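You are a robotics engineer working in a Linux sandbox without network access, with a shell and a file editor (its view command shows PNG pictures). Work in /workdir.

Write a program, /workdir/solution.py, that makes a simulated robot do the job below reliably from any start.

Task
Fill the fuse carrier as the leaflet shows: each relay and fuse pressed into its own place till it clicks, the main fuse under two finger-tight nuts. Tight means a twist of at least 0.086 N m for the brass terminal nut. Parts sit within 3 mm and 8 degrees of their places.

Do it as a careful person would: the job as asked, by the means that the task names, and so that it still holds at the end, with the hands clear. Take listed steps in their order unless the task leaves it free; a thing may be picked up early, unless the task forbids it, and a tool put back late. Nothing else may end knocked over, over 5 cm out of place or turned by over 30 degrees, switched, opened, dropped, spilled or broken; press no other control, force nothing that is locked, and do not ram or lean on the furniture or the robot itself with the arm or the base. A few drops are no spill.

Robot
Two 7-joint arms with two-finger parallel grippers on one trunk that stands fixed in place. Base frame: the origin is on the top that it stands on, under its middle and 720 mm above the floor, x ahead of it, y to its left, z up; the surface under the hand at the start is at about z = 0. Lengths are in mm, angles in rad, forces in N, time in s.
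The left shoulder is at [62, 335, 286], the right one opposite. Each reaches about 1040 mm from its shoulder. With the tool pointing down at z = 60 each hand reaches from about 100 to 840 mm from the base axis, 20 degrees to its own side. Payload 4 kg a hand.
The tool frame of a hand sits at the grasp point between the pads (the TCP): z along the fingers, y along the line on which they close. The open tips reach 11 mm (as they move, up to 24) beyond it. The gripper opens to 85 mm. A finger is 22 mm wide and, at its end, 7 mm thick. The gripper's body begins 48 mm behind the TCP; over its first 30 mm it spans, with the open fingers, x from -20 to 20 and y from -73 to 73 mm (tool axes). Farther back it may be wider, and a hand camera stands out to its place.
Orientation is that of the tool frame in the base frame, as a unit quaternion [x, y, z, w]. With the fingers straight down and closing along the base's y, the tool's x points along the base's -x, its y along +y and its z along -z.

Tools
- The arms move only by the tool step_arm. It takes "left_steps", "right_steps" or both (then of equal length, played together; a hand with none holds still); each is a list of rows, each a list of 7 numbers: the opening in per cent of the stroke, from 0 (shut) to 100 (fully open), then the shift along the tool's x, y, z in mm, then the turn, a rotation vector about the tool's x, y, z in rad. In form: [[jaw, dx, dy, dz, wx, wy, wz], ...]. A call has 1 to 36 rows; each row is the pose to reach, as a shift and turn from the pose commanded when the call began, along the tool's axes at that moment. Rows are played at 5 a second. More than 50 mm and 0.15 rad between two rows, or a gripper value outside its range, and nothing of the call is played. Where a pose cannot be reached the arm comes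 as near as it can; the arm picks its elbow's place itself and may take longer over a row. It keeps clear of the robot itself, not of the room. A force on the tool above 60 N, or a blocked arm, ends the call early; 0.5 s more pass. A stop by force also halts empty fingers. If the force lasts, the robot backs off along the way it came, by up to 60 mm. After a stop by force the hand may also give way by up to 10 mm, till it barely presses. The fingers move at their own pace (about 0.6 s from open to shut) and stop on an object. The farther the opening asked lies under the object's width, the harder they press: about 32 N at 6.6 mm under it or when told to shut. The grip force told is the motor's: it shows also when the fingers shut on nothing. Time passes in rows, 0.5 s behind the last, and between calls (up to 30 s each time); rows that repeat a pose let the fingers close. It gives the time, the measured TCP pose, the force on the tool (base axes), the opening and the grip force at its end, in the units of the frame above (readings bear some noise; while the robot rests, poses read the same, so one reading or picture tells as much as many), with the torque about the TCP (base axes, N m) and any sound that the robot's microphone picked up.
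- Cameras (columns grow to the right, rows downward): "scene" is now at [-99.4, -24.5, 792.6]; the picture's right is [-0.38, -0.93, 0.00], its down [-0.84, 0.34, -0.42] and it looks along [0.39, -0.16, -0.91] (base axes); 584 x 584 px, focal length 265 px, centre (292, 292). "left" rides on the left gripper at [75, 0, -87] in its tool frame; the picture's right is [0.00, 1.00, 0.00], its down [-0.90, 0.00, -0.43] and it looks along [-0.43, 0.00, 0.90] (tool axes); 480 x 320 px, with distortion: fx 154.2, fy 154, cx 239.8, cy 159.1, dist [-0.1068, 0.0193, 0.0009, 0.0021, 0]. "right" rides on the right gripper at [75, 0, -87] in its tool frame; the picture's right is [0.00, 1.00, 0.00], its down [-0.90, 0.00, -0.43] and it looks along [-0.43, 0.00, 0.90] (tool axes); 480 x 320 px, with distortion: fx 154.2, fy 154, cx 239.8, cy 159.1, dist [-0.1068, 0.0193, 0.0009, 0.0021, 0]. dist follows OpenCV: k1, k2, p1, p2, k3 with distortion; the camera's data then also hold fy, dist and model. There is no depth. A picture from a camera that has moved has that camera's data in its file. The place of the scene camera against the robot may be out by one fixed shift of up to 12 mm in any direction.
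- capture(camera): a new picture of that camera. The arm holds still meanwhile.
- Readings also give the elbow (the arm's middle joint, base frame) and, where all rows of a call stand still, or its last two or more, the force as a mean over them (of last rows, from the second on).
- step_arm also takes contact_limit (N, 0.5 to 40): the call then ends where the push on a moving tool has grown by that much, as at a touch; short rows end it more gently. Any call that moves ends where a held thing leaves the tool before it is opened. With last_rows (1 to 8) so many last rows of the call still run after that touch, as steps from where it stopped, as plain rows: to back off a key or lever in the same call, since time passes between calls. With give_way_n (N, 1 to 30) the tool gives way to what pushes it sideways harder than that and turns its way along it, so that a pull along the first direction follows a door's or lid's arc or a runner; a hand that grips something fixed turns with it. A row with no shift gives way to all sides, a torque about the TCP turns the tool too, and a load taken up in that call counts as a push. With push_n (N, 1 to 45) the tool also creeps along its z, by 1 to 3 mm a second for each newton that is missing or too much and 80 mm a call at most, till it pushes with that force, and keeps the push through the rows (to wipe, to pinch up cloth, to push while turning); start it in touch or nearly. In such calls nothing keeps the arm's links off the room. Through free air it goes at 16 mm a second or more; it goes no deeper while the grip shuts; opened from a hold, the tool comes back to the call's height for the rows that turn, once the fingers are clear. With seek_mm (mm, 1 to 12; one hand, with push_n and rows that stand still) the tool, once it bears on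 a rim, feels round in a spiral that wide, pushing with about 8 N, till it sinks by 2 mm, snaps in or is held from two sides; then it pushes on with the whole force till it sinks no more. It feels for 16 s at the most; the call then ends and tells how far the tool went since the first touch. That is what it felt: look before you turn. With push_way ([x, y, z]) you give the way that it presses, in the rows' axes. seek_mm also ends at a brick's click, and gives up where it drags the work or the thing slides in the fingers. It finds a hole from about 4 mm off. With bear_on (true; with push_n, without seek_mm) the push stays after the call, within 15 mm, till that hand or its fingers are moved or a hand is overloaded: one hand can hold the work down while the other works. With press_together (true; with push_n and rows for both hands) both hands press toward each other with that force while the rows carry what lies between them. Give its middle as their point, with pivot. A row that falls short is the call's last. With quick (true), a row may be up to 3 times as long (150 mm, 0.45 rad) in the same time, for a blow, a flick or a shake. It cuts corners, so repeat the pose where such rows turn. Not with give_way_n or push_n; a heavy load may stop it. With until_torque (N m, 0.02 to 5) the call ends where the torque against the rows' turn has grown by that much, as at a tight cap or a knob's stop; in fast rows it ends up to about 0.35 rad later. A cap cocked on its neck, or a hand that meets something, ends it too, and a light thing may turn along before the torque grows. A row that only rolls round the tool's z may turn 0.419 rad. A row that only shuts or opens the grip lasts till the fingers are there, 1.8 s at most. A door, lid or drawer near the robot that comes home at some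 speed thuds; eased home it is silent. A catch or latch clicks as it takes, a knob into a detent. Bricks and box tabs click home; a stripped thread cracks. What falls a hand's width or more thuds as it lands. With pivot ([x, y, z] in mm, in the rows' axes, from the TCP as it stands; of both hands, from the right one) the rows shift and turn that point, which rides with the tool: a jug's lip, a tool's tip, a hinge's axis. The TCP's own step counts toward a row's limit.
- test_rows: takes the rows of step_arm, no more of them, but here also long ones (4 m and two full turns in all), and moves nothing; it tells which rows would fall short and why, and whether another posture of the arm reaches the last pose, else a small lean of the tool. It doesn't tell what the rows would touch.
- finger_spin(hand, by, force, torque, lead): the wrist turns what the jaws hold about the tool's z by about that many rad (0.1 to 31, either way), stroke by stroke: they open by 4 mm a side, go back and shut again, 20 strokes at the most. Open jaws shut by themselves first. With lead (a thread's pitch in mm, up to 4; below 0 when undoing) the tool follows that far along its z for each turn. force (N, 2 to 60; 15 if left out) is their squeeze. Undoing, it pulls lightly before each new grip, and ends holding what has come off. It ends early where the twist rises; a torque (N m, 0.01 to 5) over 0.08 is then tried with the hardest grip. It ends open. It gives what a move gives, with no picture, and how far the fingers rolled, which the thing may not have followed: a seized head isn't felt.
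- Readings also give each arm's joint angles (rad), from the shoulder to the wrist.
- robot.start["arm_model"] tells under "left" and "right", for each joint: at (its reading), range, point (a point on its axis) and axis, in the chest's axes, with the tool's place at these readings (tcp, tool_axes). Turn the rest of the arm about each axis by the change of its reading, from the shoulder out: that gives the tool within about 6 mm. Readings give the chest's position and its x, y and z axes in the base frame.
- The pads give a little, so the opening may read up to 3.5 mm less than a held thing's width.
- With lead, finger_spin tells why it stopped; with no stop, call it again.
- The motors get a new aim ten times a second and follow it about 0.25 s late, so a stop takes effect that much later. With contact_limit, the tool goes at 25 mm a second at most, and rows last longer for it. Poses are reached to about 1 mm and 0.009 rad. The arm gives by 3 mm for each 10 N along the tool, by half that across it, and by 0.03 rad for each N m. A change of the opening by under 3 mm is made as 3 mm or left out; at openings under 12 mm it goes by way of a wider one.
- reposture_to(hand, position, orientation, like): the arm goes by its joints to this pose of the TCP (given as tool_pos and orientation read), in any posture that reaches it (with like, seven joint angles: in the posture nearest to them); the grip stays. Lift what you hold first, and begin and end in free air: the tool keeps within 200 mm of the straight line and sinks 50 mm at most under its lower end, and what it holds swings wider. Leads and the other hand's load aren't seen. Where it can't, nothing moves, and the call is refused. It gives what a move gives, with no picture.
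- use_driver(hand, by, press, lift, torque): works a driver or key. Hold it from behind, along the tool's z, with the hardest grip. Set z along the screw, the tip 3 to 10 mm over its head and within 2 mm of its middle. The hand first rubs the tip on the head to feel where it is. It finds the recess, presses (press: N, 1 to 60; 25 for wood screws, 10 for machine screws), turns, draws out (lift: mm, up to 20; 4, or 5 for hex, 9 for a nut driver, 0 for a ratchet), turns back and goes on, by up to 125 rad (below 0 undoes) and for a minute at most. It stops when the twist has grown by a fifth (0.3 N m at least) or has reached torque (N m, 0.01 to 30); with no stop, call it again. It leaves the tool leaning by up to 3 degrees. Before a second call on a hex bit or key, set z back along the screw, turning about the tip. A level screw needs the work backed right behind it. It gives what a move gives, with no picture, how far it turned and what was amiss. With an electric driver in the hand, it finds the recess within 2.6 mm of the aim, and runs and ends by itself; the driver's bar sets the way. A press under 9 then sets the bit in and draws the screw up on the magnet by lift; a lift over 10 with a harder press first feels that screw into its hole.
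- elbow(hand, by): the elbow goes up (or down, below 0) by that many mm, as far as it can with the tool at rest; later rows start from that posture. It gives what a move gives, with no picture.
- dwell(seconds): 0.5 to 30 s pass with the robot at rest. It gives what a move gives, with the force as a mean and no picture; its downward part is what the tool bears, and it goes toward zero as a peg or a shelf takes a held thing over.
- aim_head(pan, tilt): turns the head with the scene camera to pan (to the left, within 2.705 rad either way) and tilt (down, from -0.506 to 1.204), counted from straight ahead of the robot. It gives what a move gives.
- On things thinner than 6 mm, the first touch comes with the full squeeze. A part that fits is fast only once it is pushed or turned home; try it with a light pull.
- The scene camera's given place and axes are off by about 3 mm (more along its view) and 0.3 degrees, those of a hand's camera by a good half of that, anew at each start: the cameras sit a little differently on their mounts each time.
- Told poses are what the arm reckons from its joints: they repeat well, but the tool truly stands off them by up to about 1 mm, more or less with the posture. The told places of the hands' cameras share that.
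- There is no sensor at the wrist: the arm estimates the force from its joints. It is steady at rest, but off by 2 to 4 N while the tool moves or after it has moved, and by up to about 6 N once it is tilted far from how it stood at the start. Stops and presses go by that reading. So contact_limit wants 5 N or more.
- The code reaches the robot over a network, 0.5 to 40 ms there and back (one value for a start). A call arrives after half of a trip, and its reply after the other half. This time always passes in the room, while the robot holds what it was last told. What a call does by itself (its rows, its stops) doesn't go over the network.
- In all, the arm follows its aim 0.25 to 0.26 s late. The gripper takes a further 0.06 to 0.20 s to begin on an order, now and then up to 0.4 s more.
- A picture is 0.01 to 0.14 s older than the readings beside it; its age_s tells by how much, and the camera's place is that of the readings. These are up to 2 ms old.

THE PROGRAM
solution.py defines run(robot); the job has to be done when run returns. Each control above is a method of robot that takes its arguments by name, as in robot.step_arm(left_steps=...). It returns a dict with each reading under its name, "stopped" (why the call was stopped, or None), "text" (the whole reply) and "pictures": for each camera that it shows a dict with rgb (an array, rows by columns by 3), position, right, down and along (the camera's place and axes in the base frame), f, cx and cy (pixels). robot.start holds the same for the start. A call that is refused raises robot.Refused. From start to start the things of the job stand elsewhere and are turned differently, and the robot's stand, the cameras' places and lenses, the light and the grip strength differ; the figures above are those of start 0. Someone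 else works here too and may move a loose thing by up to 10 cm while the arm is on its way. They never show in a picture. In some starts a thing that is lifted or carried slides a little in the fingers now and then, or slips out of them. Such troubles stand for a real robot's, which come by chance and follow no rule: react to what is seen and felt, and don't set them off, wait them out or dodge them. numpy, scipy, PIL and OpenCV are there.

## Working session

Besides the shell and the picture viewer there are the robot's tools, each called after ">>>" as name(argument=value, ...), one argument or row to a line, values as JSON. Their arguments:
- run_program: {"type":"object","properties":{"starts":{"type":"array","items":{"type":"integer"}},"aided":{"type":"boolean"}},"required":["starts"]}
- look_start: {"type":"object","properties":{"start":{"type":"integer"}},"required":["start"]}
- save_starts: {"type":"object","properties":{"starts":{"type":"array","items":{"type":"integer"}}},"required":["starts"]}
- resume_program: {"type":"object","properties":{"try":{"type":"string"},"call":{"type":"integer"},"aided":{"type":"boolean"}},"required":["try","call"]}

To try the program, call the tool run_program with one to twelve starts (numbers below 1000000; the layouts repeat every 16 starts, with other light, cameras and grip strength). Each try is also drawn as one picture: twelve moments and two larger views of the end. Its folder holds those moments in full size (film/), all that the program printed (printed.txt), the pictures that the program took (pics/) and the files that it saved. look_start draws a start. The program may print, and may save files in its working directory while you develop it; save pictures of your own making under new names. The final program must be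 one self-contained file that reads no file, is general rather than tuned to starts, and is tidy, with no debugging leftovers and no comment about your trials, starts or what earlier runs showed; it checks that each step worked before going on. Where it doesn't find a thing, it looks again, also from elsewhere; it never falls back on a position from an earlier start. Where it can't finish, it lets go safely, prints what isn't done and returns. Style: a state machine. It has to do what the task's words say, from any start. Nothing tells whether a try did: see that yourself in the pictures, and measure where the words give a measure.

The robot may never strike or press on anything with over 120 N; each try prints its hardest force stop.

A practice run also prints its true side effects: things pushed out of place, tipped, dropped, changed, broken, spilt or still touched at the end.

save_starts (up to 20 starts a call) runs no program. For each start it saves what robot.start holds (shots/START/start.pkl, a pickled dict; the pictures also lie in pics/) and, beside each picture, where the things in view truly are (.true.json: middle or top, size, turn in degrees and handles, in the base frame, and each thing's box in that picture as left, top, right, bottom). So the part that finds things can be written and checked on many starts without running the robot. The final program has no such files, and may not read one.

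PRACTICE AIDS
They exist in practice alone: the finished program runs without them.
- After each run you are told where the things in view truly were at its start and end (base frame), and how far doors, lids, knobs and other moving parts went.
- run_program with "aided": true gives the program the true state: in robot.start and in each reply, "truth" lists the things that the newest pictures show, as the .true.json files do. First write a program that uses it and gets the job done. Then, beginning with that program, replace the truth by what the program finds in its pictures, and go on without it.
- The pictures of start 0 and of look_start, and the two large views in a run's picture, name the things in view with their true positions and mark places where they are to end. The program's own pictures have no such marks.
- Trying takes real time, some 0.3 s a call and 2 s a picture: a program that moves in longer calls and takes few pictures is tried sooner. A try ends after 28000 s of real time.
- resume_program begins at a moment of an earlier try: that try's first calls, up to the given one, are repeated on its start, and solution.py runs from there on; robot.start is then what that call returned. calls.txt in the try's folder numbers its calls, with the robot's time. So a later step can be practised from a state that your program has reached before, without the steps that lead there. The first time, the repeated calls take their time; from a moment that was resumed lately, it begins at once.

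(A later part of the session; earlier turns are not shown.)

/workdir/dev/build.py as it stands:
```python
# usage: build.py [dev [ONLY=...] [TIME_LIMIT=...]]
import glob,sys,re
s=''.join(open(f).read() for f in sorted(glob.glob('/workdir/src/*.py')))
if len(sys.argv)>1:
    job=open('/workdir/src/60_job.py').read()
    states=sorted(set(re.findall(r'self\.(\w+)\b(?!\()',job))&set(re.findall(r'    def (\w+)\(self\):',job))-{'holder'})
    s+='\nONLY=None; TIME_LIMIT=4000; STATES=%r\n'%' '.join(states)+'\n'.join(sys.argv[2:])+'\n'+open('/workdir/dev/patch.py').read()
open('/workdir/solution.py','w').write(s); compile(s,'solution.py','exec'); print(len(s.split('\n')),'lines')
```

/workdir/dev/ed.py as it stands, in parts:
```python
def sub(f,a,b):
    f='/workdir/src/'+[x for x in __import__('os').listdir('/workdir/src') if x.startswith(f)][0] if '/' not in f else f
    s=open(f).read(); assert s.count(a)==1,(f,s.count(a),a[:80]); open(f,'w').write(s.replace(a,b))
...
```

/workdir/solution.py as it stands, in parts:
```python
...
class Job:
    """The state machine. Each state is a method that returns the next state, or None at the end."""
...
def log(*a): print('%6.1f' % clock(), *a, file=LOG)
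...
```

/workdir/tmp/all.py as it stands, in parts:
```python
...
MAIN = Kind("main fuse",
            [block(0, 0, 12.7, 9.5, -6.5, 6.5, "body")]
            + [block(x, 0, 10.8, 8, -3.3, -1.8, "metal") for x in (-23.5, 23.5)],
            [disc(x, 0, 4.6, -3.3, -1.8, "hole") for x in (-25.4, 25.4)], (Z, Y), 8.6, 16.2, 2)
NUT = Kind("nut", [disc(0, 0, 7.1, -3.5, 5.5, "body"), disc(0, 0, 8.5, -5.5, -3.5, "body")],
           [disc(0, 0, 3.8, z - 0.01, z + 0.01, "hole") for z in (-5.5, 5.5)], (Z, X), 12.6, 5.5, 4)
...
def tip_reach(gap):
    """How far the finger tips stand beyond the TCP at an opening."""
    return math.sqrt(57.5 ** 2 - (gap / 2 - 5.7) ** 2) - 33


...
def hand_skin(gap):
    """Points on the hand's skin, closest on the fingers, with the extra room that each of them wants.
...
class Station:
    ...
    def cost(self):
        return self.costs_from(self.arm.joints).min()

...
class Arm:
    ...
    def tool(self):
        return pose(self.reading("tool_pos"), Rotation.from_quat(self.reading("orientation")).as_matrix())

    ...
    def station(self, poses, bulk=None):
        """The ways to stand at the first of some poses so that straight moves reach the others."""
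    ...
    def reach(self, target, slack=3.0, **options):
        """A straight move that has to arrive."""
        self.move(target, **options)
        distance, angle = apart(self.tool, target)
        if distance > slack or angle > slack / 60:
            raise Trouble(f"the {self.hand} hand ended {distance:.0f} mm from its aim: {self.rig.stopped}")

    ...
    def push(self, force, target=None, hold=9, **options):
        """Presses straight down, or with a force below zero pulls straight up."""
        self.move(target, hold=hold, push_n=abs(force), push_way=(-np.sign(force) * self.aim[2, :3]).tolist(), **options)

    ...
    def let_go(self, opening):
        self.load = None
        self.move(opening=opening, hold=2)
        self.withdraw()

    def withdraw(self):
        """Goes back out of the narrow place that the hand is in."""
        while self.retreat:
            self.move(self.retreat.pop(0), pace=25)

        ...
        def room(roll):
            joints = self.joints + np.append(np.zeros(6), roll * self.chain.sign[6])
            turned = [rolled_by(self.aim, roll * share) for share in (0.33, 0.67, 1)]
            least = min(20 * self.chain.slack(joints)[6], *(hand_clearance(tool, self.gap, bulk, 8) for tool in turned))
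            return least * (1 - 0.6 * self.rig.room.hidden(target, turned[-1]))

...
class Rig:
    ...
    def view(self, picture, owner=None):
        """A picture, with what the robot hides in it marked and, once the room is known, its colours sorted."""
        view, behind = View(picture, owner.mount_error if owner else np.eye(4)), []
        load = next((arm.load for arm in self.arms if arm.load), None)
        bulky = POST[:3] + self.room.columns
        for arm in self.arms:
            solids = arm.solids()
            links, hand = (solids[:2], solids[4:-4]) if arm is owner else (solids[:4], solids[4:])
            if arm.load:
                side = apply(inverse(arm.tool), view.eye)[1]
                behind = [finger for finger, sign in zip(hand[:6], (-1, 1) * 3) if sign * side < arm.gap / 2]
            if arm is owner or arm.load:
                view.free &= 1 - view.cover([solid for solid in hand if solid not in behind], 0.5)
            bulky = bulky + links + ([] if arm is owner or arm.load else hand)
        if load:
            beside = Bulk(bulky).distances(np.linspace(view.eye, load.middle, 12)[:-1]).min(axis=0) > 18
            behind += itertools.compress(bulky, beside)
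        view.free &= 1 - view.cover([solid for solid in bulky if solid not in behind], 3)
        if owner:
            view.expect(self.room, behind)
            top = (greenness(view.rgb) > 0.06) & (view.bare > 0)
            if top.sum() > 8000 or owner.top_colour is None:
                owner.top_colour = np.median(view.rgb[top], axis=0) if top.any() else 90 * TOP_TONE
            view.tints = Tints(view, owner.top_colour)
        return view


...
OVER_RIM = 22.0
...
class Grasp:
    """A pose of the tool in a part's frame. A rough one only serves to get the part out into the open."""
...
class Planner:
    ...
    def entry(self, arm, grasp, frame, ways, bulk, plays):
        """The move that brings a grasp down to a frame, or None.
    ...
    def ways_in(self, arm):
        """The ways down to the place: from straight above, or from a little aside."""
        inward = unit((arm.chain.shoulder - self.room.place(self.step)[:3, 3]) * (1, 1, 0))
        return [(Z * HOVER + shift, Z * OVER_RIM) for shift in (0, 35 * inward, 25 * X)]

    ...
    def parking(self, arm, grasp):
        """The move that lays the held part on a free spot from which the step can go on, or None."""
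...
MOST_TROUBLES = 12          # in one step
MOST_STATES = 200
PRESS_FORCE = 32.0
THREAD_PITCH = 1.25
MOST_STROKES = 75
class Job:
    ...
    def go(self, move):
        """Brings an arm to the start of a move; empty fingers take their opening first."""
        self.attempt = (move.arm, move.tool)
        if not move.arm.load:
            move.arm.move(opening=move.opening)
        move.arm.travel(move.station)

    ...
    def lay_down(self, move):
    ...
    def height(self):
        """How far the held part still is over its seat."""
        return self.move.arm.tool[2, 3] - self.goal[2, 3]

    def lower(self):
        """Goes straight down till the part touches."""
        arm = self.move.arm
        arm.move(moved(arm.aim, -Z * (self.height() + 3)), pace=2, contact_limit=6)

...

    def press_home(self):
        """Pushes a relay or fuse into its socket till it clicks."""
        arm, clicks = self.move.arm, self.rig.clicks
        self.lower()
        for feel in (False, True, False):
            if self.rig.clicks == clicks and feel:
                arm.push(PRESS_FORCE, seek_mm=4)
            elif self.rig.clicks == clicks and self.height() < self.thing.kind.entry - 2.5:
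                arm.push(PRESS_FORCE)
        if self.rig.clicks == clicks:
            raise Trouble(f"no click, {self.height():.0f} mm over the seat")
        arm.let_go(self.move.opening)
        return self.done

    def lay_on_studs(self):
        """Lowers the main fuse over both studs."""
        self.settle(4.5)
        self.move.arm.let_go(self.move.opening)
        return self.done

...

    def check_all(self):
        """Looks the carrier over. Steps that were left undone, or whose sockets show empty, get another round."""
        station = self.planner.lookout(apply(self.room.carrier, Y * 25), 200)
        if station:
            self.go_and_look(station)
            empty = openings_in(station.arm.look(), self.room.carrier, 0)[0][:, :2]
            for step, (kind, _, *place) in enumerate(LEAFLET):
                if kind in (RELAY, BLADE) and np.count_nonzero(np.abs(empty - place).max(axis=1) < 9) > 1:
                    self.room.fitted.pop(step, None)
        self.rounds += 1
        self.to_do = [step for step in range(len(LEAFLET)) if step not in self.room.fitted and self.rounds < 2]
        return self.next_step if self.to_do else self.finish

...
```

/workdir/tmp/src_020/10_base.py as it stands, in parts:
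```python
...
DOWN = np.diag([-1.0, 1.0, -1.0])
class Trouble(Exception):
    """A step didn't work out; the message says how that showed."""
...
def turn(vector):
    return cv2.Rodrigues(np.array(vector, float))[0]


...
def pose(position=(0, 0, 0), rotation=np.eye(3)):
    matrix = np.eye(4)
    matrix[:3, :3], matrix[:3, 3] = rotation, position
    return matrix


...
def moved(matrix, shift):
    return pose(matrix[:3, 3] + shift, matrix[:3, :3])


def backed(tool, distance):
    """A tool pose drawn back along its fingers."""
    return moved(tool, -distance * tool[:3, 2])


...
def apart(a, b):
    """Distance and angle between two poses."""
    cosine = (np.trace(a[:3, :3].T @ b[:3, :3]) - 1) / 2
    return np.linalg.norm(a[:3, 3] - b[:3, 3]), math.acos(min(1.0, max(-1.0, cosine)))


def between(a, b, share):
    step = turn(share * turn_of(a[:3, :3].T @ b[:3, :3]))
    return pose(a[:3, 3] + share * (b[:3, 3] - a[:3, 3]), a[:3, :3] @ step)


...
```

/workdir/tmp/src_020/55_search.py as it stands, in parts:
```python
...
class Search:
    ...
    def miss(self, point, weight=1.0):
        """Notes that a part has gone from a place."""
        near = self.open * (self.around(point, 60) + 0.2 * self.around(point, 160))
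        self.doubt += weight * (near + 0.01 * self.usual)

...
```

```bash
cd /workdir; cat src/50_plan.py
```

```text
# ---------------------------------------------------------------- choosing grasps and places

STAND_OFF = 70.0
HOVER = 85.0
OVER_RIM = 22.0
THREAD_LENGTH = 8.9         # from where a nut sits when it is set on, to home
STROKE = 1.0
HAND_OVER_COST = 3.0
PARK_COST = 16.0


class Grasp:
    """A pose of the tool in a part's frame. A rough one only serves to get the part out into the open."""

    def __init__(self, tool, width, cost=0.0, rough=False, margin=1.0):
        self.tool, self.width, self.cost, self.rough = tool, width, cost, rough
        self.margin = margin        # the room that the hand wants with it
        self.lean = math.acos(np.clip(-tool[2, 2], -1, 1))
        self.may_seat = self.lean < 0.5 and not rough


@functools.lru_cache(maxsize=None)
def grasps_of(kind):
    """The grasps with the pads flat on two sides of a part's body, the firmest first."""
    middle, half = (kind.low + kind.high) / 2, (kind.high - kind.low) / 2
    grasps = []
    for along, across in itertools.permutations(range(3), 2):
        if np.ptp(kind.corners[:, across]) > 2 * half[across] + 1:
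            continue
        aside, width = 3 - along - across, 2 * half[across]
        face = np.stack(np.meshgrid(*[np.arange(0.5 - h, h) if i != across else [0] for i, h in enumerate(half)]), -1)
        face = middle + face.reshape(-1, 3)
        deepest = min(2 * half[along] - (3.5 if kind is NUT else 1.7), 21)
        depths = [deepest] + [depth for depth in (14, 10.5, 8, 6, 4.3) if depth < deepest - 1.2]
        for sign, flip, depth, lean, slide in itertools.product(
                (1, -1), (1, -1), depths, (0, 0.1, -0.1, 0.26, -0.26, 0.46, -0.46, 0.68, -0.68),
                (0, 4, -4, 8, -8, 12, -12, 15, -15)):
            approach, closing = sign * np.eye(3)[along], flip * np.eye(3)[across]
            rotation = np.array([np.cross(closing, approach), closing, approach]).T @ spins(lean, 1)
            tip = middle + approach * (depth - half[along] - PAD_HALF * abs(math.sin(lean))) + slide * np.eye(3)[aside]
            local = (face - tip) @ rotation
            area = np.count_nonzero((np.abs(local[:, 0]) < PAD_HALF) & (local[:, 2] < 0))
            if area >= 50 and (kind is not NUT or abs((middle - tip) @ rotation[:, 0]) < PAD_HALF - 2.5):
                cost = 1.2 * math.log(460 / area) + 2.5 * abs(lean) + 0.03 * abs(slide)
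                grasps.append(Grasp(pose(tip - tip_reach(width) * rotation[:, 2], rotation), width, cost))
    return sorted(grasps, key=lambda grasp: grasp.cost)


def rough_grasps(thing, leans):
    """Grasps at any turn and at some leans, across whatever corners of the part lie between the pads."""
    corners = [solid.corners() for solid in thing.solids()]
    shares = np.linspace(0, 1, 8)[:, None, None, None]
    points = np.vstack([(c[:, None] + shares * (c - c[:, None])).reshape(-1, 3) for c in corners])
    grasps = []
    for yaw, lean, slide, lift in itertools.product(np.arange(24) * math.pi / 12, leans, (0, 6, -6, 12, -12), (1.7, 4.5, 7.7)):
        frame = pose((*thing.middle[:2], points[:, 2].min() + lift), turn(Z * yaw) @ DOWN) @ pose(X * slide)
        frame = moved(frame @ pose(rotation=spins(lean, 1)), Z * PAD_HALF * abs(math.sin(lean)))
        local = apply(inverse(frame), points)
        local = local[(np.abs(local[:, 0]) < PAD_HALF) & (local[:, 2] < -1.5)]
        if len(local) < 20:
            continue
        low, high = local[:, 1].min(), local[:, 1].max()
        skew = abs(local[local[:, 1] < low + 1, 0].mean() - local[local[:, 1] > high - 1, 0].mean()) / (high - low + 1)
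        if 7 < high - low < 72 and skew < 0.5 and (thing.kind is not NUT or abs(slide) < PAD_HALF - 2.5):
            tool = frame @ pose((0, (low + high) / 2, -tip_reach(high - low)))
            cost = 3 + 3 * skew + 2.5 * abs(lean) + 0.06 * abs(slide) + 0.2 * lift
            grasps.append(Grasp(inverse(thing.frame) @ tool, high - low, cost, rough=True))
    return sorted(grasps, key=lambda grasp: grasp.cost)


@functools.lru_cache(maxsize=50000)
def hands_fit(a, b):
    """Whether two hands leave each other room on one part, while either is open."""
    return all(hand_clearance(inverse(one.tool) @ two.tool, two.width + 10, hand_bulk(round(one.width)))
               > 1.2 + a.margin for one, two in ((a, b), (b, a)))


def overhead_posture(arm, room):
    """A posture with the hand over the carrier's sockets, in which it can roll all the way round."""
    bulk, options = Bulk(room.solids()), []
    for x, y, z in itertools.product((0, 50), (20, -40, 80), (110, 150)):
        station = arm.station([pose(apply(room.carrier, (x, y, z)), DOWN)], bulk)
        if station:
            postures = station.postures[:, 0] * [1, 1, 1, 1, 1, 1, 0]
            costs = arm.discomfort(postures) + travel_cost(postures[:, :6], arm.joints[:6])
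            options.append((costs.min() + (x + abs(y - 20) + z) / 60, postures[costs.argmin()]))
    if not options:
        raise Trouble(f"the {arm.hand} hand doesn't reach over the carrier")
    return min(options, key=lambda option: option[0])[1]


def swing_of(tool, stud, height):
    """The five poses of a stroke about a stud, from the pose in the middle of a stroke on a nut that is home."""
    return [moved(twisted(pose(stud), Z * angle) @ moved(tool, -stud), Z * height)
            for angle in np.linspace(STROKE / 2, -STROKE / 2, 5)]


class Move:
    """A planned use of one arm: its grasp, the part's frame, the station, how wide it opens there, and the cost."""

    def __init__(self, grasp, frame, station, opening, cost):
        self.grasp, self.frame, self.station, self.opening, self.cost = grasp, frame, station, opening, cost
        self.arm, self.tool = station.arm, frame @ grasp.tool


class Planner:
    """Plans how one step's part gets from where it is to its place."""

    def __init__(self, rig, step):
        self.rig, self.room, self.step, self.kind = rig, rig.room, step, LEAFLET[step][0]
        self.fixed = Bulk(self.room.bounds() + self.room.fixtures())
        self.round_place = Bulk(self.fixed.solids + self.room.fitted_solids()).near(self.room.place(step)[:3, 3], 260)
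        self.seatings = {}
        self.shunned = []

    def shun(self, arm, tool):
        """Notes an arm's pose that didn't work out."""
        self.shunned.append((arm, tool))
        self.seatings.clear()

    def dislike(self, arm, tool):
        return sum(1.5 for other, bad in self.shunned
                   if other is arm and apart(bad, tool)[0] < 25 and apart(bad, tool)[1] < 0.3)

    def entry(self, arm, grasp, frame, ways, bulk, plays):
        """The move that brings a grasp down to a frame, or None.

        It takes the first of some ways in that the arm can go, each a list of offsets, and the widest play that fits.
        """
        tool = frame @ grasp.tool
        for play in plays:
            room = hand_clearance(tool, grasp.width + play, bulk)
            if room > grasp.margin:
                break
        else:
            return None
        if hand_clearance(tool, grasp.width, bulk) < grasp.margin:
            return None
        for way in ways:
            poses = [moved(tool, offset) for offset in way] + [tool]
            station = arm.station(poses, self.fixed)
            passed = poses[0], between(*poses[:2], 0.57), between(*poses[-2:], 0.8)
            if station and all(hand_clearance(one, grasp.width + play, bulk) > grasp.margin for one in passed):
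                break
        else:
            return None
        cost = 0.1 * (plays[0] - play) + 0.3 * max(1.7 - room, 0) + self.dislike(arm, tool)
        return Move(grasp, frame, station, grasp.width + play, cost)

    def ways_in(self, arm):
        """The ways down to the place: from straight above, or from a little aside."""
        inward = unit((arm.chain.shoulder - self.room.place(self.step)[:3, 3]) * (1, 1, 0))
        return [(Z * HOVER + shift, Z * OVER_RIM) for shift in (0, 35 * inward, 25 * X)]

    def seating(self, arm, grasp):
        """The best move that puts the part home with a grasp, or None. A nut only goes onto its stud."""
        if not grasp.may_seat:
            return None
        if (arm, grasp) not in self.seatings:
            place, moves = moved(self.room.place(self.step), Z * THREAD_LENGTH * (self.kind is NUT)), []
            for k in range(self.kind.symmetry):
                frame = rolled_by(place, 2 * math.pi * k / self.kind.symmetry)
                move = self.entry(arm, grasp, frame, self.ways_in(arm), self.round_place, (9, 6, 3.5))
                if move:
                    move.cost += 0.8 * k * (self.kind is not NUT) + 4 * grasp.lean + min(move.station.costs.min(), 4)
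                    moves.append(move)
            self.seatings[arm, grasp] = min(moves, key=lambda move: move.cost, default=None)
        return self.seatings[arm, grasp]

    def wrenching(self):
        """The best move that turns a nut, or None. The pads grip it with their edges, clear of the main fuse's body."""
        place, moves = self.room.place(self.step), []
        outward = X * np.sign(LEAFLET[self.step][2])
        for arm, yaw, lean in itertools.product(self.rig.arms, (0, math.pi), (0, 0.1, -0.1, 0.2, -0.2)):
            rotation = turn(Y * lean) @ turn(Z * yaw) @ DOWN
            grasp = Grasp(backed(pose(turn(Y * lean) @ outward * 6.5 - 0.5 * Z, rotation), tip_reach(NUT_WIDTH)), NUT_WIDTH)
            swing = swing_of(place @ grasp.tool, place[:3, 3], 0)
            for way in self.ways_in(arm):
                poses = [moved(swing[2], offset) for offset in way] + [swing[0], swing[2], swing[4]]
                station = arm.station(poses, self.fixed)
                if station and min(hand_clearance(tool, NUT_WIDTH + 8, self.round_place) for tool in poses) > 0:
                    cost = station.cost() + 8 * abs(lean) + self.dislike(arm, swing[2])
                    moves.append(Move(grasp, place, station, NUT_WIDTH + 8, cost))
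                    break
        return min(moves, key=lambda move: move.cost, default=None)

    def takers(self, arm):
        """The arm's ways to put the part home, the best first."""
        if arm not in self.seatings:
            grasps = [grasp for grasp in grasps_of(self.kind) if grasp.lean < 0.3]
            moves = filter(None, (self.seating(arm, grasp) for grasp in grasps[:500]))
            self.seatings[arm] = sorted(itertools.islice(moves, 80), key=lambda move: move.grasp.cost + move.cost)
        return self.seatings[arm]

    def take_overs(self, giver, grasp):
        """The other arm's seating moves whose grasps fit beside the giver's, the best first."""
        return (move for move in self.takers(giver.other) if not grasp.rough and hands_fit(grasp, move.grasp))

    def onward(self, arm, grasp):
        """The cost of the rest of the step once an arm holds the part."""
        seating = self.seating(arm, grasp)
        if seating:
            return seating.cost
        taker = next(self.take_overs(arm, grasp), None)
        return HAND_OVER_COST + taker.grasp.cost + taker.cost if taker else PARK_COST

    def least_onward(self, arm, grasp):
        if grasp.may_seat and self.takers(arm):
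            return self.takers(arm)[0].cost - 0.5
        takers = self.takers(arm.other)
        return min(HAND_OVER_COST + takers[0].grasp.cost + takers[0].cost, PARK_COST) if takers else PARK_COST

    def best_pick(self, grasps, frame, bulk):
        best, floors = None, {}
        for grasp, arm in itertools.product(grasps, self.rig.arms):
            if best and grasp.cost + floors.get(arm, 0) + self.least_onward(arm, grasp) > best.cost:
                continue
            ways = [(Z * STAND_OFF,), (-STAND_OFF * (frame @ grasp.tool)[:3, 2],)]
            move = self.entry(arm, grasp, frame, ways, bulk, (14, 9, 5))
            if move:
                move.cost += 0.5 * move.station.cost()
                floors[arm] = min(floors.get(arm, np.inf) + 0.01, move.cost)
                move.cost += grasp.cost
                if not best or move.cost + self.least_onward(arm, grasp) < best.cost:
                    move.cost += self.onward(arm, grasp)
                    best = move if not best or move.cost < best.cost else best
        return best

    def pick(self, thing):
        """The best move that takes up a loose part, its cost being that of the whole step; or None."""
        bulk = Bulk(self.room.solids(but=thing)).near(thing.middle, 260)
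        square = [grasp for grasp in grasps_of(self.kind) if thing.frame[2, :3] @ grasp.tool[:3, 2] < -0.7]
        move = self.best_pick(square, thing.frame, bulk)
        for leans in ((0, 0.3, -0.3), (0.6, -0.6), (0.95, -0.95)):
            move = move or self.best_pick(rough_grasps(thing, leans), thing.frame, bulk)
        return move

    def ways_out(self, thing):
        """The shifts by which a part can slide into the open, those that end with the most room first."""
        around, points = Bulk(self.room.solids(but=thing)[1:]), apply(thing.frame, [(0, 0, 0), *thing.kind.corners])
        least, ways = np.minimum(around.distance(points) - 1.5, 2), []
        for heading, length in itertools.product(np.arange(16) * math.pi / 8, (30, 55)):
            shift = length * turn(Z * heading)[:, 0]
            if (around.distance(points + np.linspace(0, 1, 9)[:, None, None] * shift) >= least).all():
                room = around.distance(thing.middle + shift + [0 * Z, 80 * Z])
                ways.append((np.minimum(room, (50, 110)) @ (1, 0.5) - 0.1 * length, shift))
        return [shift for _, shift in sorted(ways, key=lambda way: -way[0])]

    def dragging(self, thing):
        """The move that sets the shut finger tips on a part and slides it into the open, or None."""
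        bulk, tools = Bulk(self.room.solids(but=thing)).near(thing.middle, 320), []
        for lean, heading, yaw in itertools.product((0, 0.25, 0.45, 0.65), *[np.arange(8) * math.pi / 4] * 2):
            if lean or not heading:
                rotation = turn(lean * turn(Z * heading)[:, 0]) @ turn(Z * yaw) @ DOWN
                tips = hand_skin(0)[0] @ rotation.T
                edge, face = tips[tips[:, 2] < tips[:, 2].min() + 0.1].mean(axis=0), tip_reach(0) * rotation[:, 2]
                tools += [(8 * lean, pose(thing.top - edge, rotation)), (8 * lean + 4, pose(thing.top - face, rotation))]
        tools = sorted((one for one in tools if hand_clearance(backed(one[1], -1), 0, bulk) > 1.5), key=lambda one: one[0])
        for shift in self.ways_out(thing)[:8]:
            moves = []
            for (cost, tool), arm in itertools.product(tools[:60], self.rig.arms):
                poses = [backed(tool, STAND_OFF), tool, moved(tool, shift), backed(moved(tool, shift), STAND_OFF)]
                passed = poses + [between(a, b, 0.5) for a, b in zip(poses, poses[1:])]
                station = all(hand_clearance(one, 0, bulk) > 1.5 for one in passed) and arm.station(poses, self.fixed)
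                if station:
                    cost += 0.5 * station.cost() + self.dislike(arm, tool)
                    moves.append(Move(Grasp(inverse(thing.frame) @ tool, 0), thing.frame, station, 0, cost))
            if moves:
                return min(moves, key=lambda move: move.cost)
        return None

    def backdrop(self, tool, point):
        """How much bare top lies behind a point as a hand's camera sees it, from 0 to 1."""
        eye = apply(tool, CAMERA_MOUNT[:3, 3])
        if eye[2] < point[2] + 30:
            return 0.0
        behind = eye + (point - eye) * eye[2] / (eye[2] - point[2])
        room = Bulk(self.room.fixtures()).distance(behind[None])[0]
        return float(ramp(room, 20, 90) * self.room.on_bench(behind, 90))

    def meeting(self, giver, held, seating):
        """Stations for a hand-over, one for the giver and one for the taker; or None."""
        taker, random = giver.other, giver.random
        turns = Rotation.random(4000, random_state=random).as_matrix()
        give, take = turns @ held.tool[:3, 2], turns @ seating.grasp.tool[:3, 2]
        turns = turns[(give[:, 2] < 0.15) & (take[:, 2] < 0.15) & (giver.side * (take - give)[:, 1] > 0.5)]
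        furniture, options = Bulk(self.room.fixtures()), []
        for rotation in turns[:220]:
            frame = pose(random.uniform((170, -280, 85), (450, 280, 230)), rotation)
            a, b = frame @ held.tool, frame @ seating.grasp.tool
            giving = giver.station([a, backed(a, STAND_OFF)])
            taking = giving and taker.station([backed(b, STAND_OFF), b])
            if taking:
                taking.costs = taking.costs + seating.station.costs_from(taking.postures[:, 1]).min(axis=1)
                below = furniture.distance(frame[None, :3, 3] * (1, 1, 0))[0]
                sight = sum(self.backdrop(backed(tool, STAND_OFF), frame[:3, 3]) for tool in (a, b))
                cost = frame[2, 3] / 90 + 1.5 * ramp(below, 70, 10) - (1.5 if giver.load.colour in PLAIN else 0.6) * sight
                options.append((cost + giving.cost() + taking.cost(), giving, taking))
        bulk = Bulk(self.room.solids())
        for _, *stations in sorted(options, key=lambda option: option[0])[:60]:
            giving, taking = (station.only(np.min([station.arm.clearance(joints, bulk) for joints in
                                                   station.postures.transpose(1, 0, 2)], axis=0) > 16)
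                              for station in stations)
            if giving and taking:
                giving = giving.only([giving.costs_from(giver.joints).argmin()])
                there = Bulk(giver.solids(giving.postures[0, 0]))
                gone = Bulk(giver.solids(giving.postures[0, 1]))
                taking = taking.only(np.min([taker.clearance(taking.postures[:, k], bulk, LINKS)
                                             for k, bulk in ((0, there), (1, there), (1, gone))], axis=0) > 25)
                if taking and taker.clearance(taking.postures[:, 0], there).max() > 0:
                    return giving, taking
        return None

    def parking(self, arm, grasp):
        """The move that lays the held part on a free spot from which the step can go on, or None."""
        thing = arm.load
        if grasp.rough:
            upright = thing.frame[:3, :3]
        else:
            up = max(np.vstack([np.eye(3), -np.eye(3)]), key=lambda axis: -axis @ grasp.tool[:3, 2])
            upright = turn_onto(up, Z)
        bulk = Bulk(self.room.solids())
        spots = level_grid(pose(), np.arange(140, 500, 30.0), np.arange(-330, 331, 30.0)).reshape(-1, 3)
        room = Bulk(self.room.solids()[1:]).distance(spots + 12 * Z)
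        rank = np.abs(spots[:, 1]) / 100 + np.abs(spots[:, 0] - 280) / 150 + np.maximum(75 - room, 0) / 10
        options = []
        for spot, yaw in itertools.product(spots[np.argsort(rank)[:8]], np.arange(8) * math.pi / 4):
            frame = pose(spot, turn(Z * yaw) @ upright)
            tips = apply(frame @ grasp.tool, hand_skin(round(grasp.width))[0])
            frame = moved(frame, Z * max(0.3 - apply(frame, thing.kind.corners)[:, 2].min(), 1.5 - tips[:, 2].min()))
            move = self.entry(arm, grasp, frame, [(Z * STAND_OFF,)], bulk.near(spot, 260), (12,))
            if move:
                options.append((move.cost + 0.5 * move.station.cost() + 0.1 * len(options) ** 0.5, move))
        moves = [move for _, move in sorted(options, key=lambda option: option[0])]
        for move in moves[:6] if not grasp.rough else ():
            thing.frame = move.frame
            again = self.pick(thing)
            if again and again.cost < PARK_COST:
                return move
        return moves[0] if moves else None

    def lookout(self, target, distance, whim=0.0, aslant=False):
        """A station from which a hand's camera looks down on a target, or None; with whim not always the best."""
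        bulk, options, random = Bulk(self.room.solids() + self.room.berth()), [], self.rig.arms[0].random
        for arm, yaw, (slant, heading) in itertools.product(
                self.rig.arms, np.arange(8) * math.pi / 4 + random.uniform(0, 0.8),
                ((0.3, 0), (0.0, 0), (0.4, 1.4), (0.4, -1.4), (0.55, 0))):
            ray = turn(Z * (yaw + heading)) @ (math.sin(slant), 0, -math.cos(slant))
            rotation = turn(Z * yaw) @ DOWN
            rotation = turn(0.6 * turn_of(turn_onto(rotation @ (-0.3, 0, 0.954), ray))) @ rotation
            tool = pose(target - distance * ray - rotation @ CAMERA_MOUNT[:3, 3], rotation)
            station = min(tool[0, 3], apply(tool, -Z * arm.chain.hand)[0]) > 50 and arm.station([tool])
            if station:
                cost = station.cost() + 6 * self.room.hidden(target, tool) + self.dislike(arm, tool)
                cost += 12 * (0.55 - slant) if aslant else slant
                options.append((cost + random.uniform(0, whim), station))
        for _, station in sorted(options, key=lambda option: option[0]):
            station = station.only(station.arm.clearance(station.postures[:, 0], bulk) > 10)
            if station:
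                return station
        return self.lookout(target, distance + 45, whim, aslant) if distance < 330 else None
```

```bash
cd /workdir; cat > tmp/e.py <<'E'
exec(open('dev/ed.py').read())
sub('50','''class Move:
''','''def tips_on(point, rotation):
    """The pose in which the lowest edge of the shut finger tips lies on a point."""
    tips = hand_skin(0)[0] @ rotation.T
    return pose(point - tips[tips[:, 2] < tips[:, 2].min() + 0.1].mean(axis=0), rotation)


class Move:
''')
between('50','''                tips = hand_skin(0)[0] @ rotation.T
                edge, face''','''        tools = sorted((one''','''                tools += [(8 * lean, tips_on(thing.top, rotation)),
                          (8 * lean + 4, backed(pose(thing.top, rotation), tip_reach(0)))]
''')
sub('50','''    def takers(self, arm):''','''    def pressing(self):
        """The best move that sets the shut finger tips on the top of the part in its place, or None."""
        place, moves = self.room.place(self.step), []
        for arm, yaw, lean in itertools.product(self.rig.arms, np.arange(4) * math.pi / 2, (0, 0.2, -0.2)):
            grasp = Grasp(tips_on(Z * self.kind.high[2], turn(Y * lean) @ turn(Z * yaw) @ DOWN), 0)
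            moves.append(self.entry(arm, grasp, place, self.ways_in(arm), self.round_place, (0,)))
        return min(filter(None, moves), key=lambda move: move.cost + move.station.cost() + 20 * move.grasp.lean, default=None)

    def takers(self, arm):''')
sub('60','PRESS_FORCE = 32.0\n','PRESS_FORCES = (14.0, 20.0, 26.0, 32.0)\nRESTING_FORCE = 4.0\n')
between('60','    def press_home(self):','    def lay_on_studs','''    def press_till_click(self, feel):
        """Pushes down ever harder and tells whether a click came; then eases off, for the arm is a spring.

        A part that doesn't give to the first push may feel for its way, and so may one that doesn't click.
        """
        arm, clicks, touched = self.move.arm, self.rig.clicks, self.height()
        try:
            for force in PRESS_FORCES:
                arm.push(force, hold=4)
                on_rim = self.height() > max(self.thing.kind.entry - 2.5, touched - 0.7)
                if self.rig.clicks > clicks or feel and on_rim and self.misses < 1:
                    break
            if self.rig.clicks == clicks and feel:
                arm.push(PRESS_FORCES[-1], seek_mm=4)
            arm.push(RESTING_FORCE, hold=5)
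        except Trouble:
            if self.rig.clicks == clicks:
                raise
        return self.rig.clicks > clicks

    def press_home(self):
        """Pushes a relay or fuse into its socket."""
        self.lower()
        if not self.press_till_click(feel=True):
            raise Trouble(f"no click, {self.height():.0f} mm over the seat")
        self.move.arm.let_go(self.move.opening)
        return self.done

    def press_on_top(self):
        """Feels with the shut finger tips for a part that was left standing in its socket, and pushes it home."""
        move = self.planner.pressing()
        if not move:
            return self.find
        self.move, self.goal, arm = move, move.tool, move.arm
        self.go(move)
        arm.retreat = [moved(move.tool, Z * OVER_RIM), arm.aim]
        arm.reach(arm.retreat[0], pace=8, contact_limit=10)
        self.lower()
        home = self.height() > -1 and self.press_till_click(feel=False)
        arm.withdraw()
        return self.done if home else self.find

''')
between('60','''        for arm in self.arms:
            if arm.load and arm.gap < 5:''','    def check_all','''        in_socket = False
        for arm in self.arms:
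            if arm.load and arm.gap < 5:
                in_socket = apart(arm.tool @ arm.grip, self.room.place(self.step))[0] < 30
                arm.load = None
                self.search.miss(arm.tool[:3, 3])
            if arm.retreat and not arm.load and arm.opening < 5:
                arm.move(opening=arm.gap + 8)
            arm.withdraw()
        if self.troubles > MOST_TROUBLES:
            return self.give_up
        if self.step is None:
            return self.check_all if self.search else self.survey
        if in_socket and self.thing.kind not in (MAIN, NUT):
            return self.press_on_top
        return self.carry if self.holder else self.find if self.thread_left is None else self.tighten

    def give_up(self):
        """Lays down what is held, on a free spot or else on whatever lies under it, and leaves the step undone."""
        arm = self.holder
        move = arm and self.troubles < MOST_TROUBLES + 3 and self.planner.parking(arm, self.grasp)
        if move:
            self.lay_down(move)
        elif arm:
            arm.load, arm.retreat = None, [arm.aim]
            arm.move(moved(arm.aim, -Z * arm.aim[2, 3]), pace=10, contact_limit=6)
            arm.let_go(arm.gap + 12)
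        return self.finish if self.step is None else self.next_step

''')
E
python3 tmp/e.py; cat src/55_search.py; cat src/10_base.py | sed -n 1,30p; cat dev/fake.py | head -70
```

```text
# ---------------------------------------------------------------- searching the bench

class Search:
    """How likely each place on the bench still is to hold a part that hasn't been seen."""

    def __init__(self, room):
        self.room = room
        self.places = level_grid(pose(Z * 5), np.arange(0, room.bench[1, 0], 20), np.arange(*room.bench[:, 1], 20))
        x, y, _ = np.moveaxis(apply(inverse(room.leaflet), self.places), -1, 0)
        self.open = ((x < -10) | (np.abs(y) > 240)) & (Bulk(POST + room.columns).distance(self.places) > 10)
        x, y, _ = np.moveaxis(self.places - room.carrier[:3, 3], -1, 0)
        self.usual = (soft_box(x, 290, 30) * soft_box(y, 470, 30) + 0.02) * self.open
        self.doubt = self.usual.copy()

    def around(self, point, spread):
        return np.exp(-0.5 * ((self.places - point)[..., :2] ** 2).sum(axis=-1) / spread ** 2)

    def note(self, view):
        """Takes in what a view shows."""
        take_stock(view, self.room)
        raised = Bulk(self.room.furniture()).distance(self.places) < 4
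        seen = sees_well(view, self.places) & (raised | view.shows(self.places, view.bare))
        self.doubt *= np.where(seen, 0.05 + 0.35 * ramp(view.scale(self.places), 1.6, 2.9), 1)

    def miss(self, point, weight=1.0):
        """Notes that a part has gone from a place."""
        near = self.open * (self.around(point, 60) + 0.2 * self.around(point, 160))
        self.doubt += weight * (near + 0.01 * self.usual)

    def target(self):
        """The place to look at next, and from how far."""
        weight = cv2.GaussianBlur(self.doubt, (0, 0), 3.5) * self.open
        place = self.places[np.unravel_index(weight.argmax(), weight.shape)]
        self.doubt *= 1 - 0.6 * self.around(place, 70)
        return place + 20 * Z, 190 + 90 * float(ramp(weight.max(), 0.1, 0.4))


"""Fills the fuse carrier as its leaflet shows.

Lengths are in mm, angles in rad, forces in N; poses are 4 x 4 matrices in the base frame.
"""
import functools
import itertools
import math
import re

import cv2
import numpy as np
from scipy import ndimage
from scipy.optimize import least_squares
from scipy.spatial.transform import Rotation

HANDS = ("left", "right")
X, Y, Z = np.eye(3)
DOWN = np.diag([-1.0, 1.0, -1.0])


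class Trouble(Exception):
    """A step didn't work out; the message says how that showed."""


class Refusal(Trouble):
    """The robot turned a call down and nothing moved."""


# ---------------------------------------------------------------- poses

# kinematic stand-in for the robot: checks planning and state logic (vision replaced by truth)
exec(open('/workdir/dev/ld.py').read())
import sys,copy
S=int(sys.argv[1]); VERB='-v' in sys.argv; rng=np.random.default_rng(S)
rig0,st0=rig_of(S%16); R0=rig0.room
def all_truth(s):
    out={}
    for cam in ('scene','left','right'):
        for t in truth_of(s,cam): out[(t['name'],tuple(t['centre']))]=t
    return list(out.values())
R0.carrier=pose((*R0.carrier[:2,3],42))
if S>=16:
    c=np.array([rng.uniform(175,285),rng.uniform(-270,135),42]); sh=c-R0.carrier[:3,3]
    R0.carrier=pose(c); R0.leaflet=pose((c[0]+rng.uniform(190,250),c[1]+rng.uniform(-50,250),0)); R0.bench=np.array([[-50,min(c[1]-620,-520)],[c[0]+460,max(c[1]+620,520)]])
R0.rack=moved(R0.carrier,(-18,-273,-24))
TRUE=[]
if S<16:
    for t in all_truth(S):
        k,c=true_kind(t['name'])
        if k: TRUE.append(Thing(k,c,true_frame(t)))
need=[(k,c) for k,c,_,_ in LEAFLET]
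for t in TRUE: need.remove(t.sort)
def penetrates(t,others,m):
    pts=np.vstack([s.corners() for s in t.solids()]+[t.middle[None]])
    return Bulk(others).distance(pts).min()<m
for k,c in need:
    while True:
        up=k.rests[0]; f=pose((*(R0.carrier[:2,3]+rng.uniform((-200,-450),(200,450))),-(k.corners@up).min()),turn(Z*rng.uniform(0,7))@turn_onto(up,Z))
        t=Thing(k,c,f)
        if f[0,3]>85 and np.hypot(*f[:2,3])<640 and not penetrates(t,R0.fixtures(),6) and not penetrates(t,[s for x in TRUE for s in x.solids()],28) and not(apply(inverse(R0.leaflet),f[:3,3])[0]>-25 and abs(apply(inverse(R0.leaflet),f[:3,3])[1])<250): break
    TRUE.append(t)
find_bench=lambda v:R0.bench; find_carrier=lambda v,b:R0.carrier; find_leaflet=lambda v,r:R0.leaflet; find_rack=lambda v,c:R0.rack
openings_in=lambda v,c,r:(np.zeros((20,3))+500,None); fit_carrier=lambda *a:(R0.carrier,np.eye(4))
Tints=lambda *a:None
def noisy(t,n):
    x=Thing(t.kind,t.colour,twisted(moved(t.frame,rng.normal(0,n,3)*(1,1,0.3)),Z*rng.normal(0,0.04*n)),0.9); x.true=t; return x
def take_stock(view,room):
    for t in TRUE:
        if not getattr(t,'held',None) and not getattr(t,'home',0) and sees_well(view,t.middle) and view.shows(t.middle+Z*3,view.bare|view.rack) and not any(getattr(x,'true',None) is t for x in room.loose):
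            x=noisy(t,1.2); x.blur=view.scale(t.middle); room.loose.append(x)
def examine(views,thing,room):
    t=min(TRUE,key=lambda t:np.linalg.norm(t.middle-thing.middle))
    return noisy(t,0.4) if any(v.shows(t.middle) for v in views) else print('HIDDEN',t.name,t.middle,[(v.eye,v.project(t.middle),v.shows(t.middle)) for v in views],[save('hid',grid([v.free*255*np.ones((3,1,1)) for v in views],1).transpose(1,2,0)) for _ in ()])
def held_frame(views,thing,tool,gap): return moved(thing.true.frame,rng.normal(0,0.4,3))
def judge_shade(views,thing,wanted): thing.shade+=rng.uniform(0.3,1.5)*(1 if thing.colour=='grey' else -1)
class Fake:
    class Refused(Exception): pass
    def __init__(s):
        s.start=dict(st0); s.r=dict(st0); s.A={a.hand:a for a in rig0.arms}; s.cmd={h:a.tool for h,a in s.A.items()}; s.t=0; s.warned=set()
        for h,a in s.A.items(): s.setq(h,a.joints)
        s.start=dict(s.r)
    def setq(s,h,q):
        _,_,p,r=s.A[h].chain.forward(q); T=pose(p[0],r[0])
        s.r.update({h+'_joint angles':list(q),h+'_tool_pos':list(p[0]),h+'_orientation':list(Rotation.from_matrix(r[0]).as_quat())}); rig0.readings=s.r
        for t in TRUE:
            if getattr(t,'held',None) and t.held[0][0]==h: t.frame=T@t.held[0][1]
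    def audit(s,h,what):
        a=s.A[h]; free=[x for t in TRUE if not getattr(t,'held',None) and np.linalg.norm(t.middle-a.tool[:3,3])>(45 if what!='repo' else 0) for x in t.solids()]
        B=Bulk(R0.bounds()+R0.fixtures()+free); O=Bulk(a.other.solids())
        for tag,v in (('hand-room',hand_clearance(a.tool,a.gap,B)+ (0.0 if what!='repo' else -2)),('hand-other',hand_clearance(a.tool,a.gap,O)),('links',a.clearance(a.joints,Bulk(B.solids+O.solids),LINKS)[0]+3)):
            if v<=0 and not(JOB.step in (1,2) and what!='repo' and 70<a.tool[2,3]<88 and hand_clearance(moved(a.tool,Z*8),a.gap,B)>0) and (tag,JOB.step,what) not in s.warned: s.warned.add((tag,JOB.step,what)); print('  !! %s %s %s %.1f step %s at'%(h,what,tag,v,JOB.step),a.tool[:3,3])
    def out(s,stopped=None,text=''): s.r.update(stopped=stopped,text=text); return dict(s.r)
    def reposture_to(s,hand,position,orientation,like):
        q0=np.array(s.r[hand+'_joint angles']); n=int(np.abs(q0-like).max()/0.08)+2; s.t+=np.abs(q0-like).max()/0.4+1
        for q in np.linspace(q0,like,n): s.setq(hand,q); s.audit(hand,'repo')
        s.cmd[hand]=s.A[hand].tool; return s.out()
    def goto(s,h,T):
        a=s.A[h]; q=a.joints; Q=a.chain.postures(T,q[0]+np.linspace(-.2,.2,21))
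        if len(Q):
            d=np.linalg.norm(Q-q,axis=1)
```

```bash
cd /workdir; python3 dev/build.py dev TIME_LIMIT=900 'ONLY=[3,7,10,11]'; cat >> solution.py <<'E'

def press_home(self):
    arm = self.move.arm
    log('STATE press_home', 'step', self.step, 'goal', self.goal[:3, 3])
    self.lower(); arm.push(9, hold=4)
    if self.height() > self.thing.kind.entry - 2.5: return REAL(self)
    arm.push(3, hold=4)
    arm.let_go(self.move.opening)
    return self.press_on_top
REAL = Job.press_home
Job.press_home = press_home
E
```

```text
2662 lines
```

>>> run_program(
  starts=[43,52],
  aided=true,
)

```text
start 43: the program ran to its end; ended at 421 s after 230 calls; force stops 0; side effects: none; picture: runs/022_start43/film.png
truly, at the start (base frame, mm): main fuse middle [294.0, -391.0, 7.0], turned -166.0 degrees; brass terminal nut middle [332.0, -108.0, 6.0], turned -121.0 degrees; brass terminal nut middle [308.0, 151.0, 6.0], turned 148.0 degrees; black relay middle [320.0, 29.0, 14.0], turned -93.0 degrees; grey relay middle [37.0, 184.0, 14.0], turned 178.0 degrees; black relay middle [1.0, 258.0, 14.0], turned -141.0 degrees; blue relay middle [258.0, 151.0, 14.0], turned 18.0 degrees; pink cartridge fuse middle [376.0, -12.0, 6.0], turned 98.0 degrees; green cartridge fuse middle [202.0, 175.0, 6.0], turned 47.0 degrees; yellow cartridge fuse middle [336.0, 281.0, 6.0], turned -123.0 degrees; green blade fuse middle [448.0, -234.0, 5.0], turned 50.0 degrees; yellow blade fuse middle [272.0, -273.0, 5.0], turned -131.0 degrees; red blade fuse middle [54.0, 78.0, 5.0], turned 112.0 degrees; yellow blade fuse middle [278.0, -198.0, 5.0], turned 43.0 degrees; blue blade fuse middle [188.0, -199.0, 5.0], turned 175.0 degrees; green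 blade fuse middle [-7.0, -174.0, 5.0], turned -160.0 degrees
truly, at the end (base frame, mm): main fuse middle [294.0, -391.0, 7.0], turned -166.0 degrees; brass terminal nut middle [332.0, -108.0, 6.0], turned -121.0 degrees; black relay middle [213.0, 52.0, 50.0], turned -90.0 degrees; grey relay middle [37.0, 184.0, 14.0], turned 178.0 degrees; black relay middle [1.0, 258.0, 14.0], turned -141.0 degrees; blue relay middle [258.0, 151.0, 14.0], turned 18.0 degrees; pink cartridge fuse middle [218.0, 95.0, 41.0], turned -90.0 degrees; green cartridge fuse middle [202.0, 175.0, 6.0], turned 47.0 degrees; yellow cartridge fuse middle [336.0, 281.0, 6.0], turned -123.0 degrees; green blade fuse middle [448.0, -234.0, 5.0], turned 50.0 degrees; yellow blade fuse middle [272.0, -273.0, 5.0], turned -131.0 degrees; red blade fuse middle [54.0, 78.0, 5.0], turned 112.0 degrees; orange blade fuse middle [104.0, -458.0, 5.0], turned 110.0 degrees; yellow blade fuse middle [138.0, 34.0, 46.0], turned -90.0 degrees; blue blade fuse middle [188.0, -199.0, 5.0], turned 175.0 degrees; green blade fuse middle [138.0, 57.0, 47.0], turned -90.0 degrees
Not done: red main fuse for (0, -108); brass nut for (-25, -108); brass nut for (25, -108); grey relay for (40, 31); black relay for (40, -14); blue relay for (40, -59); green cartridge fuse for (0, 119); yellow cartridge fuse for (-45, 119); red blade fuse for (-35, 35); orange blade fuse for (-35, 12); yellow blade fuse for (-35, -11); blue blade fuse for (-35, -34); green blade fuse for (-35, -57)

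start 52: the program ran to its end; ended at 498 s after 260 calls; force stops 0; side effects: none; picture: runs/022_start52/film.png
truly, at the start (base frame, mm): main fuse middle [36.0, -626.0, 7.0], turned -54.0 degrees; brass terminal nut middle [389.0, 41.0, 6.0], turned 98.0 degrees; brass terminal nut middle [392.0, -184.0, 6.0], turned -5.0 degrees; black relay middle [77.0, 49.0, 14.0], turned -142.0 degrees; grey relay middle [304.0, -53.0, 14.0], turned -145.0 degrees; black relay middle [316.0, 66.0, 14.0], turned -89.0 degrees; blue relay middle [204.0, -15.0, 14.0], turned -13.0 degrees; pink cartridge fuse middle [100.0, -157.0, 6.0], turned 176.0 degrees; green cartridge fuse middle [48.0, -248.0, 6.0], turned -56.0 degrees; yellow cartridge fuse middle [386.0, -136.0, 6.0], turned -158.0 degrees; green blade fuse middle [146.0, -651.0, 5.0], turned 92.0 degrees; yellow blade fuse middle [130.0, -422.0, 5.0], turned -151.0 degrees; red blade fuse middle [414.0, -498.0, 5.0], turned -48.0 degrees; orange blade fuse middle [339.0, -686.0, 5.0], turned 111.0 degrees; yellow blade fuse middle [367.0, -430.0, 5.0], turned 24.0 degrees; blue blade fuse middle [156.0, -254.0, 5.0], turned 124.0 degrees
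truly, at the end (base frame, mm): main fuse middle [36.0, -626.0, 7.0], turned -54.0 degrees; brass terminal nut middle [389.0, 41.0, 6.0], turned 98.0 degrees; brass terminal nut middle [392.0, -184.0, 6.0], turned -5.0 degrees; black relay middle [77.0, 49.0, 14.0], turned -142.0 degrees; grey relay middle [304.0, -53.0, 14.0], turned -145.0 degrees; black relay middle [313.0, -199.0, 50.0], turned -90.0 degrees; blue relay middle [204.0, -15.0, 14.0], turned -13.0 degrees; pink cartridge fuse middle [318.0, -155.0, 41.0], turned -90.0 degrees; green cartridge fuse middle [48.0, -248.0, 6.0], turned -56.0 degrees; yellow cartridge fuse middle [386.0, -136.0, 6.0], turned -158.0 degrees; green blade fuse middle [239.0, -193.0, 46.0], turned -90.0 degrees; yellow blade fuse middle [239.0, -216.0, 46.0], turned -90.0 degrees; red blade fuse middle [414.0, -498.0, 5.0], turned -48.0 degrees; orange blade fuse middle [339.0, -686.0, 5.0], turned 111.0 degrees; yellow blade fuse middle [367.0, -430.0, 5.0], turned 24.0 degrees; blue blade fuse middle [156.0, -254.0, 5.0], turned 124.0 degrees
green blade fuse for (-35, 81): the fingers shut at 23 mm, not at 36
Not done: red main fuse for (0, -108); brass nut for (-25, -108); brass nut for (25, -108); grey relay for (40, 31); black relay for (40, -14); blue relay for (40, -59); green cartridge fuse for (0, 119); yellow cartridge fuse for (-45, 119); red blade fuse for (-35, 35); orange blade fuse for (-35, 12); yellow blade fuse for (-35, -11); blue blade fuse for (-35, -34); green blade fuse for (-35, -57)
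```

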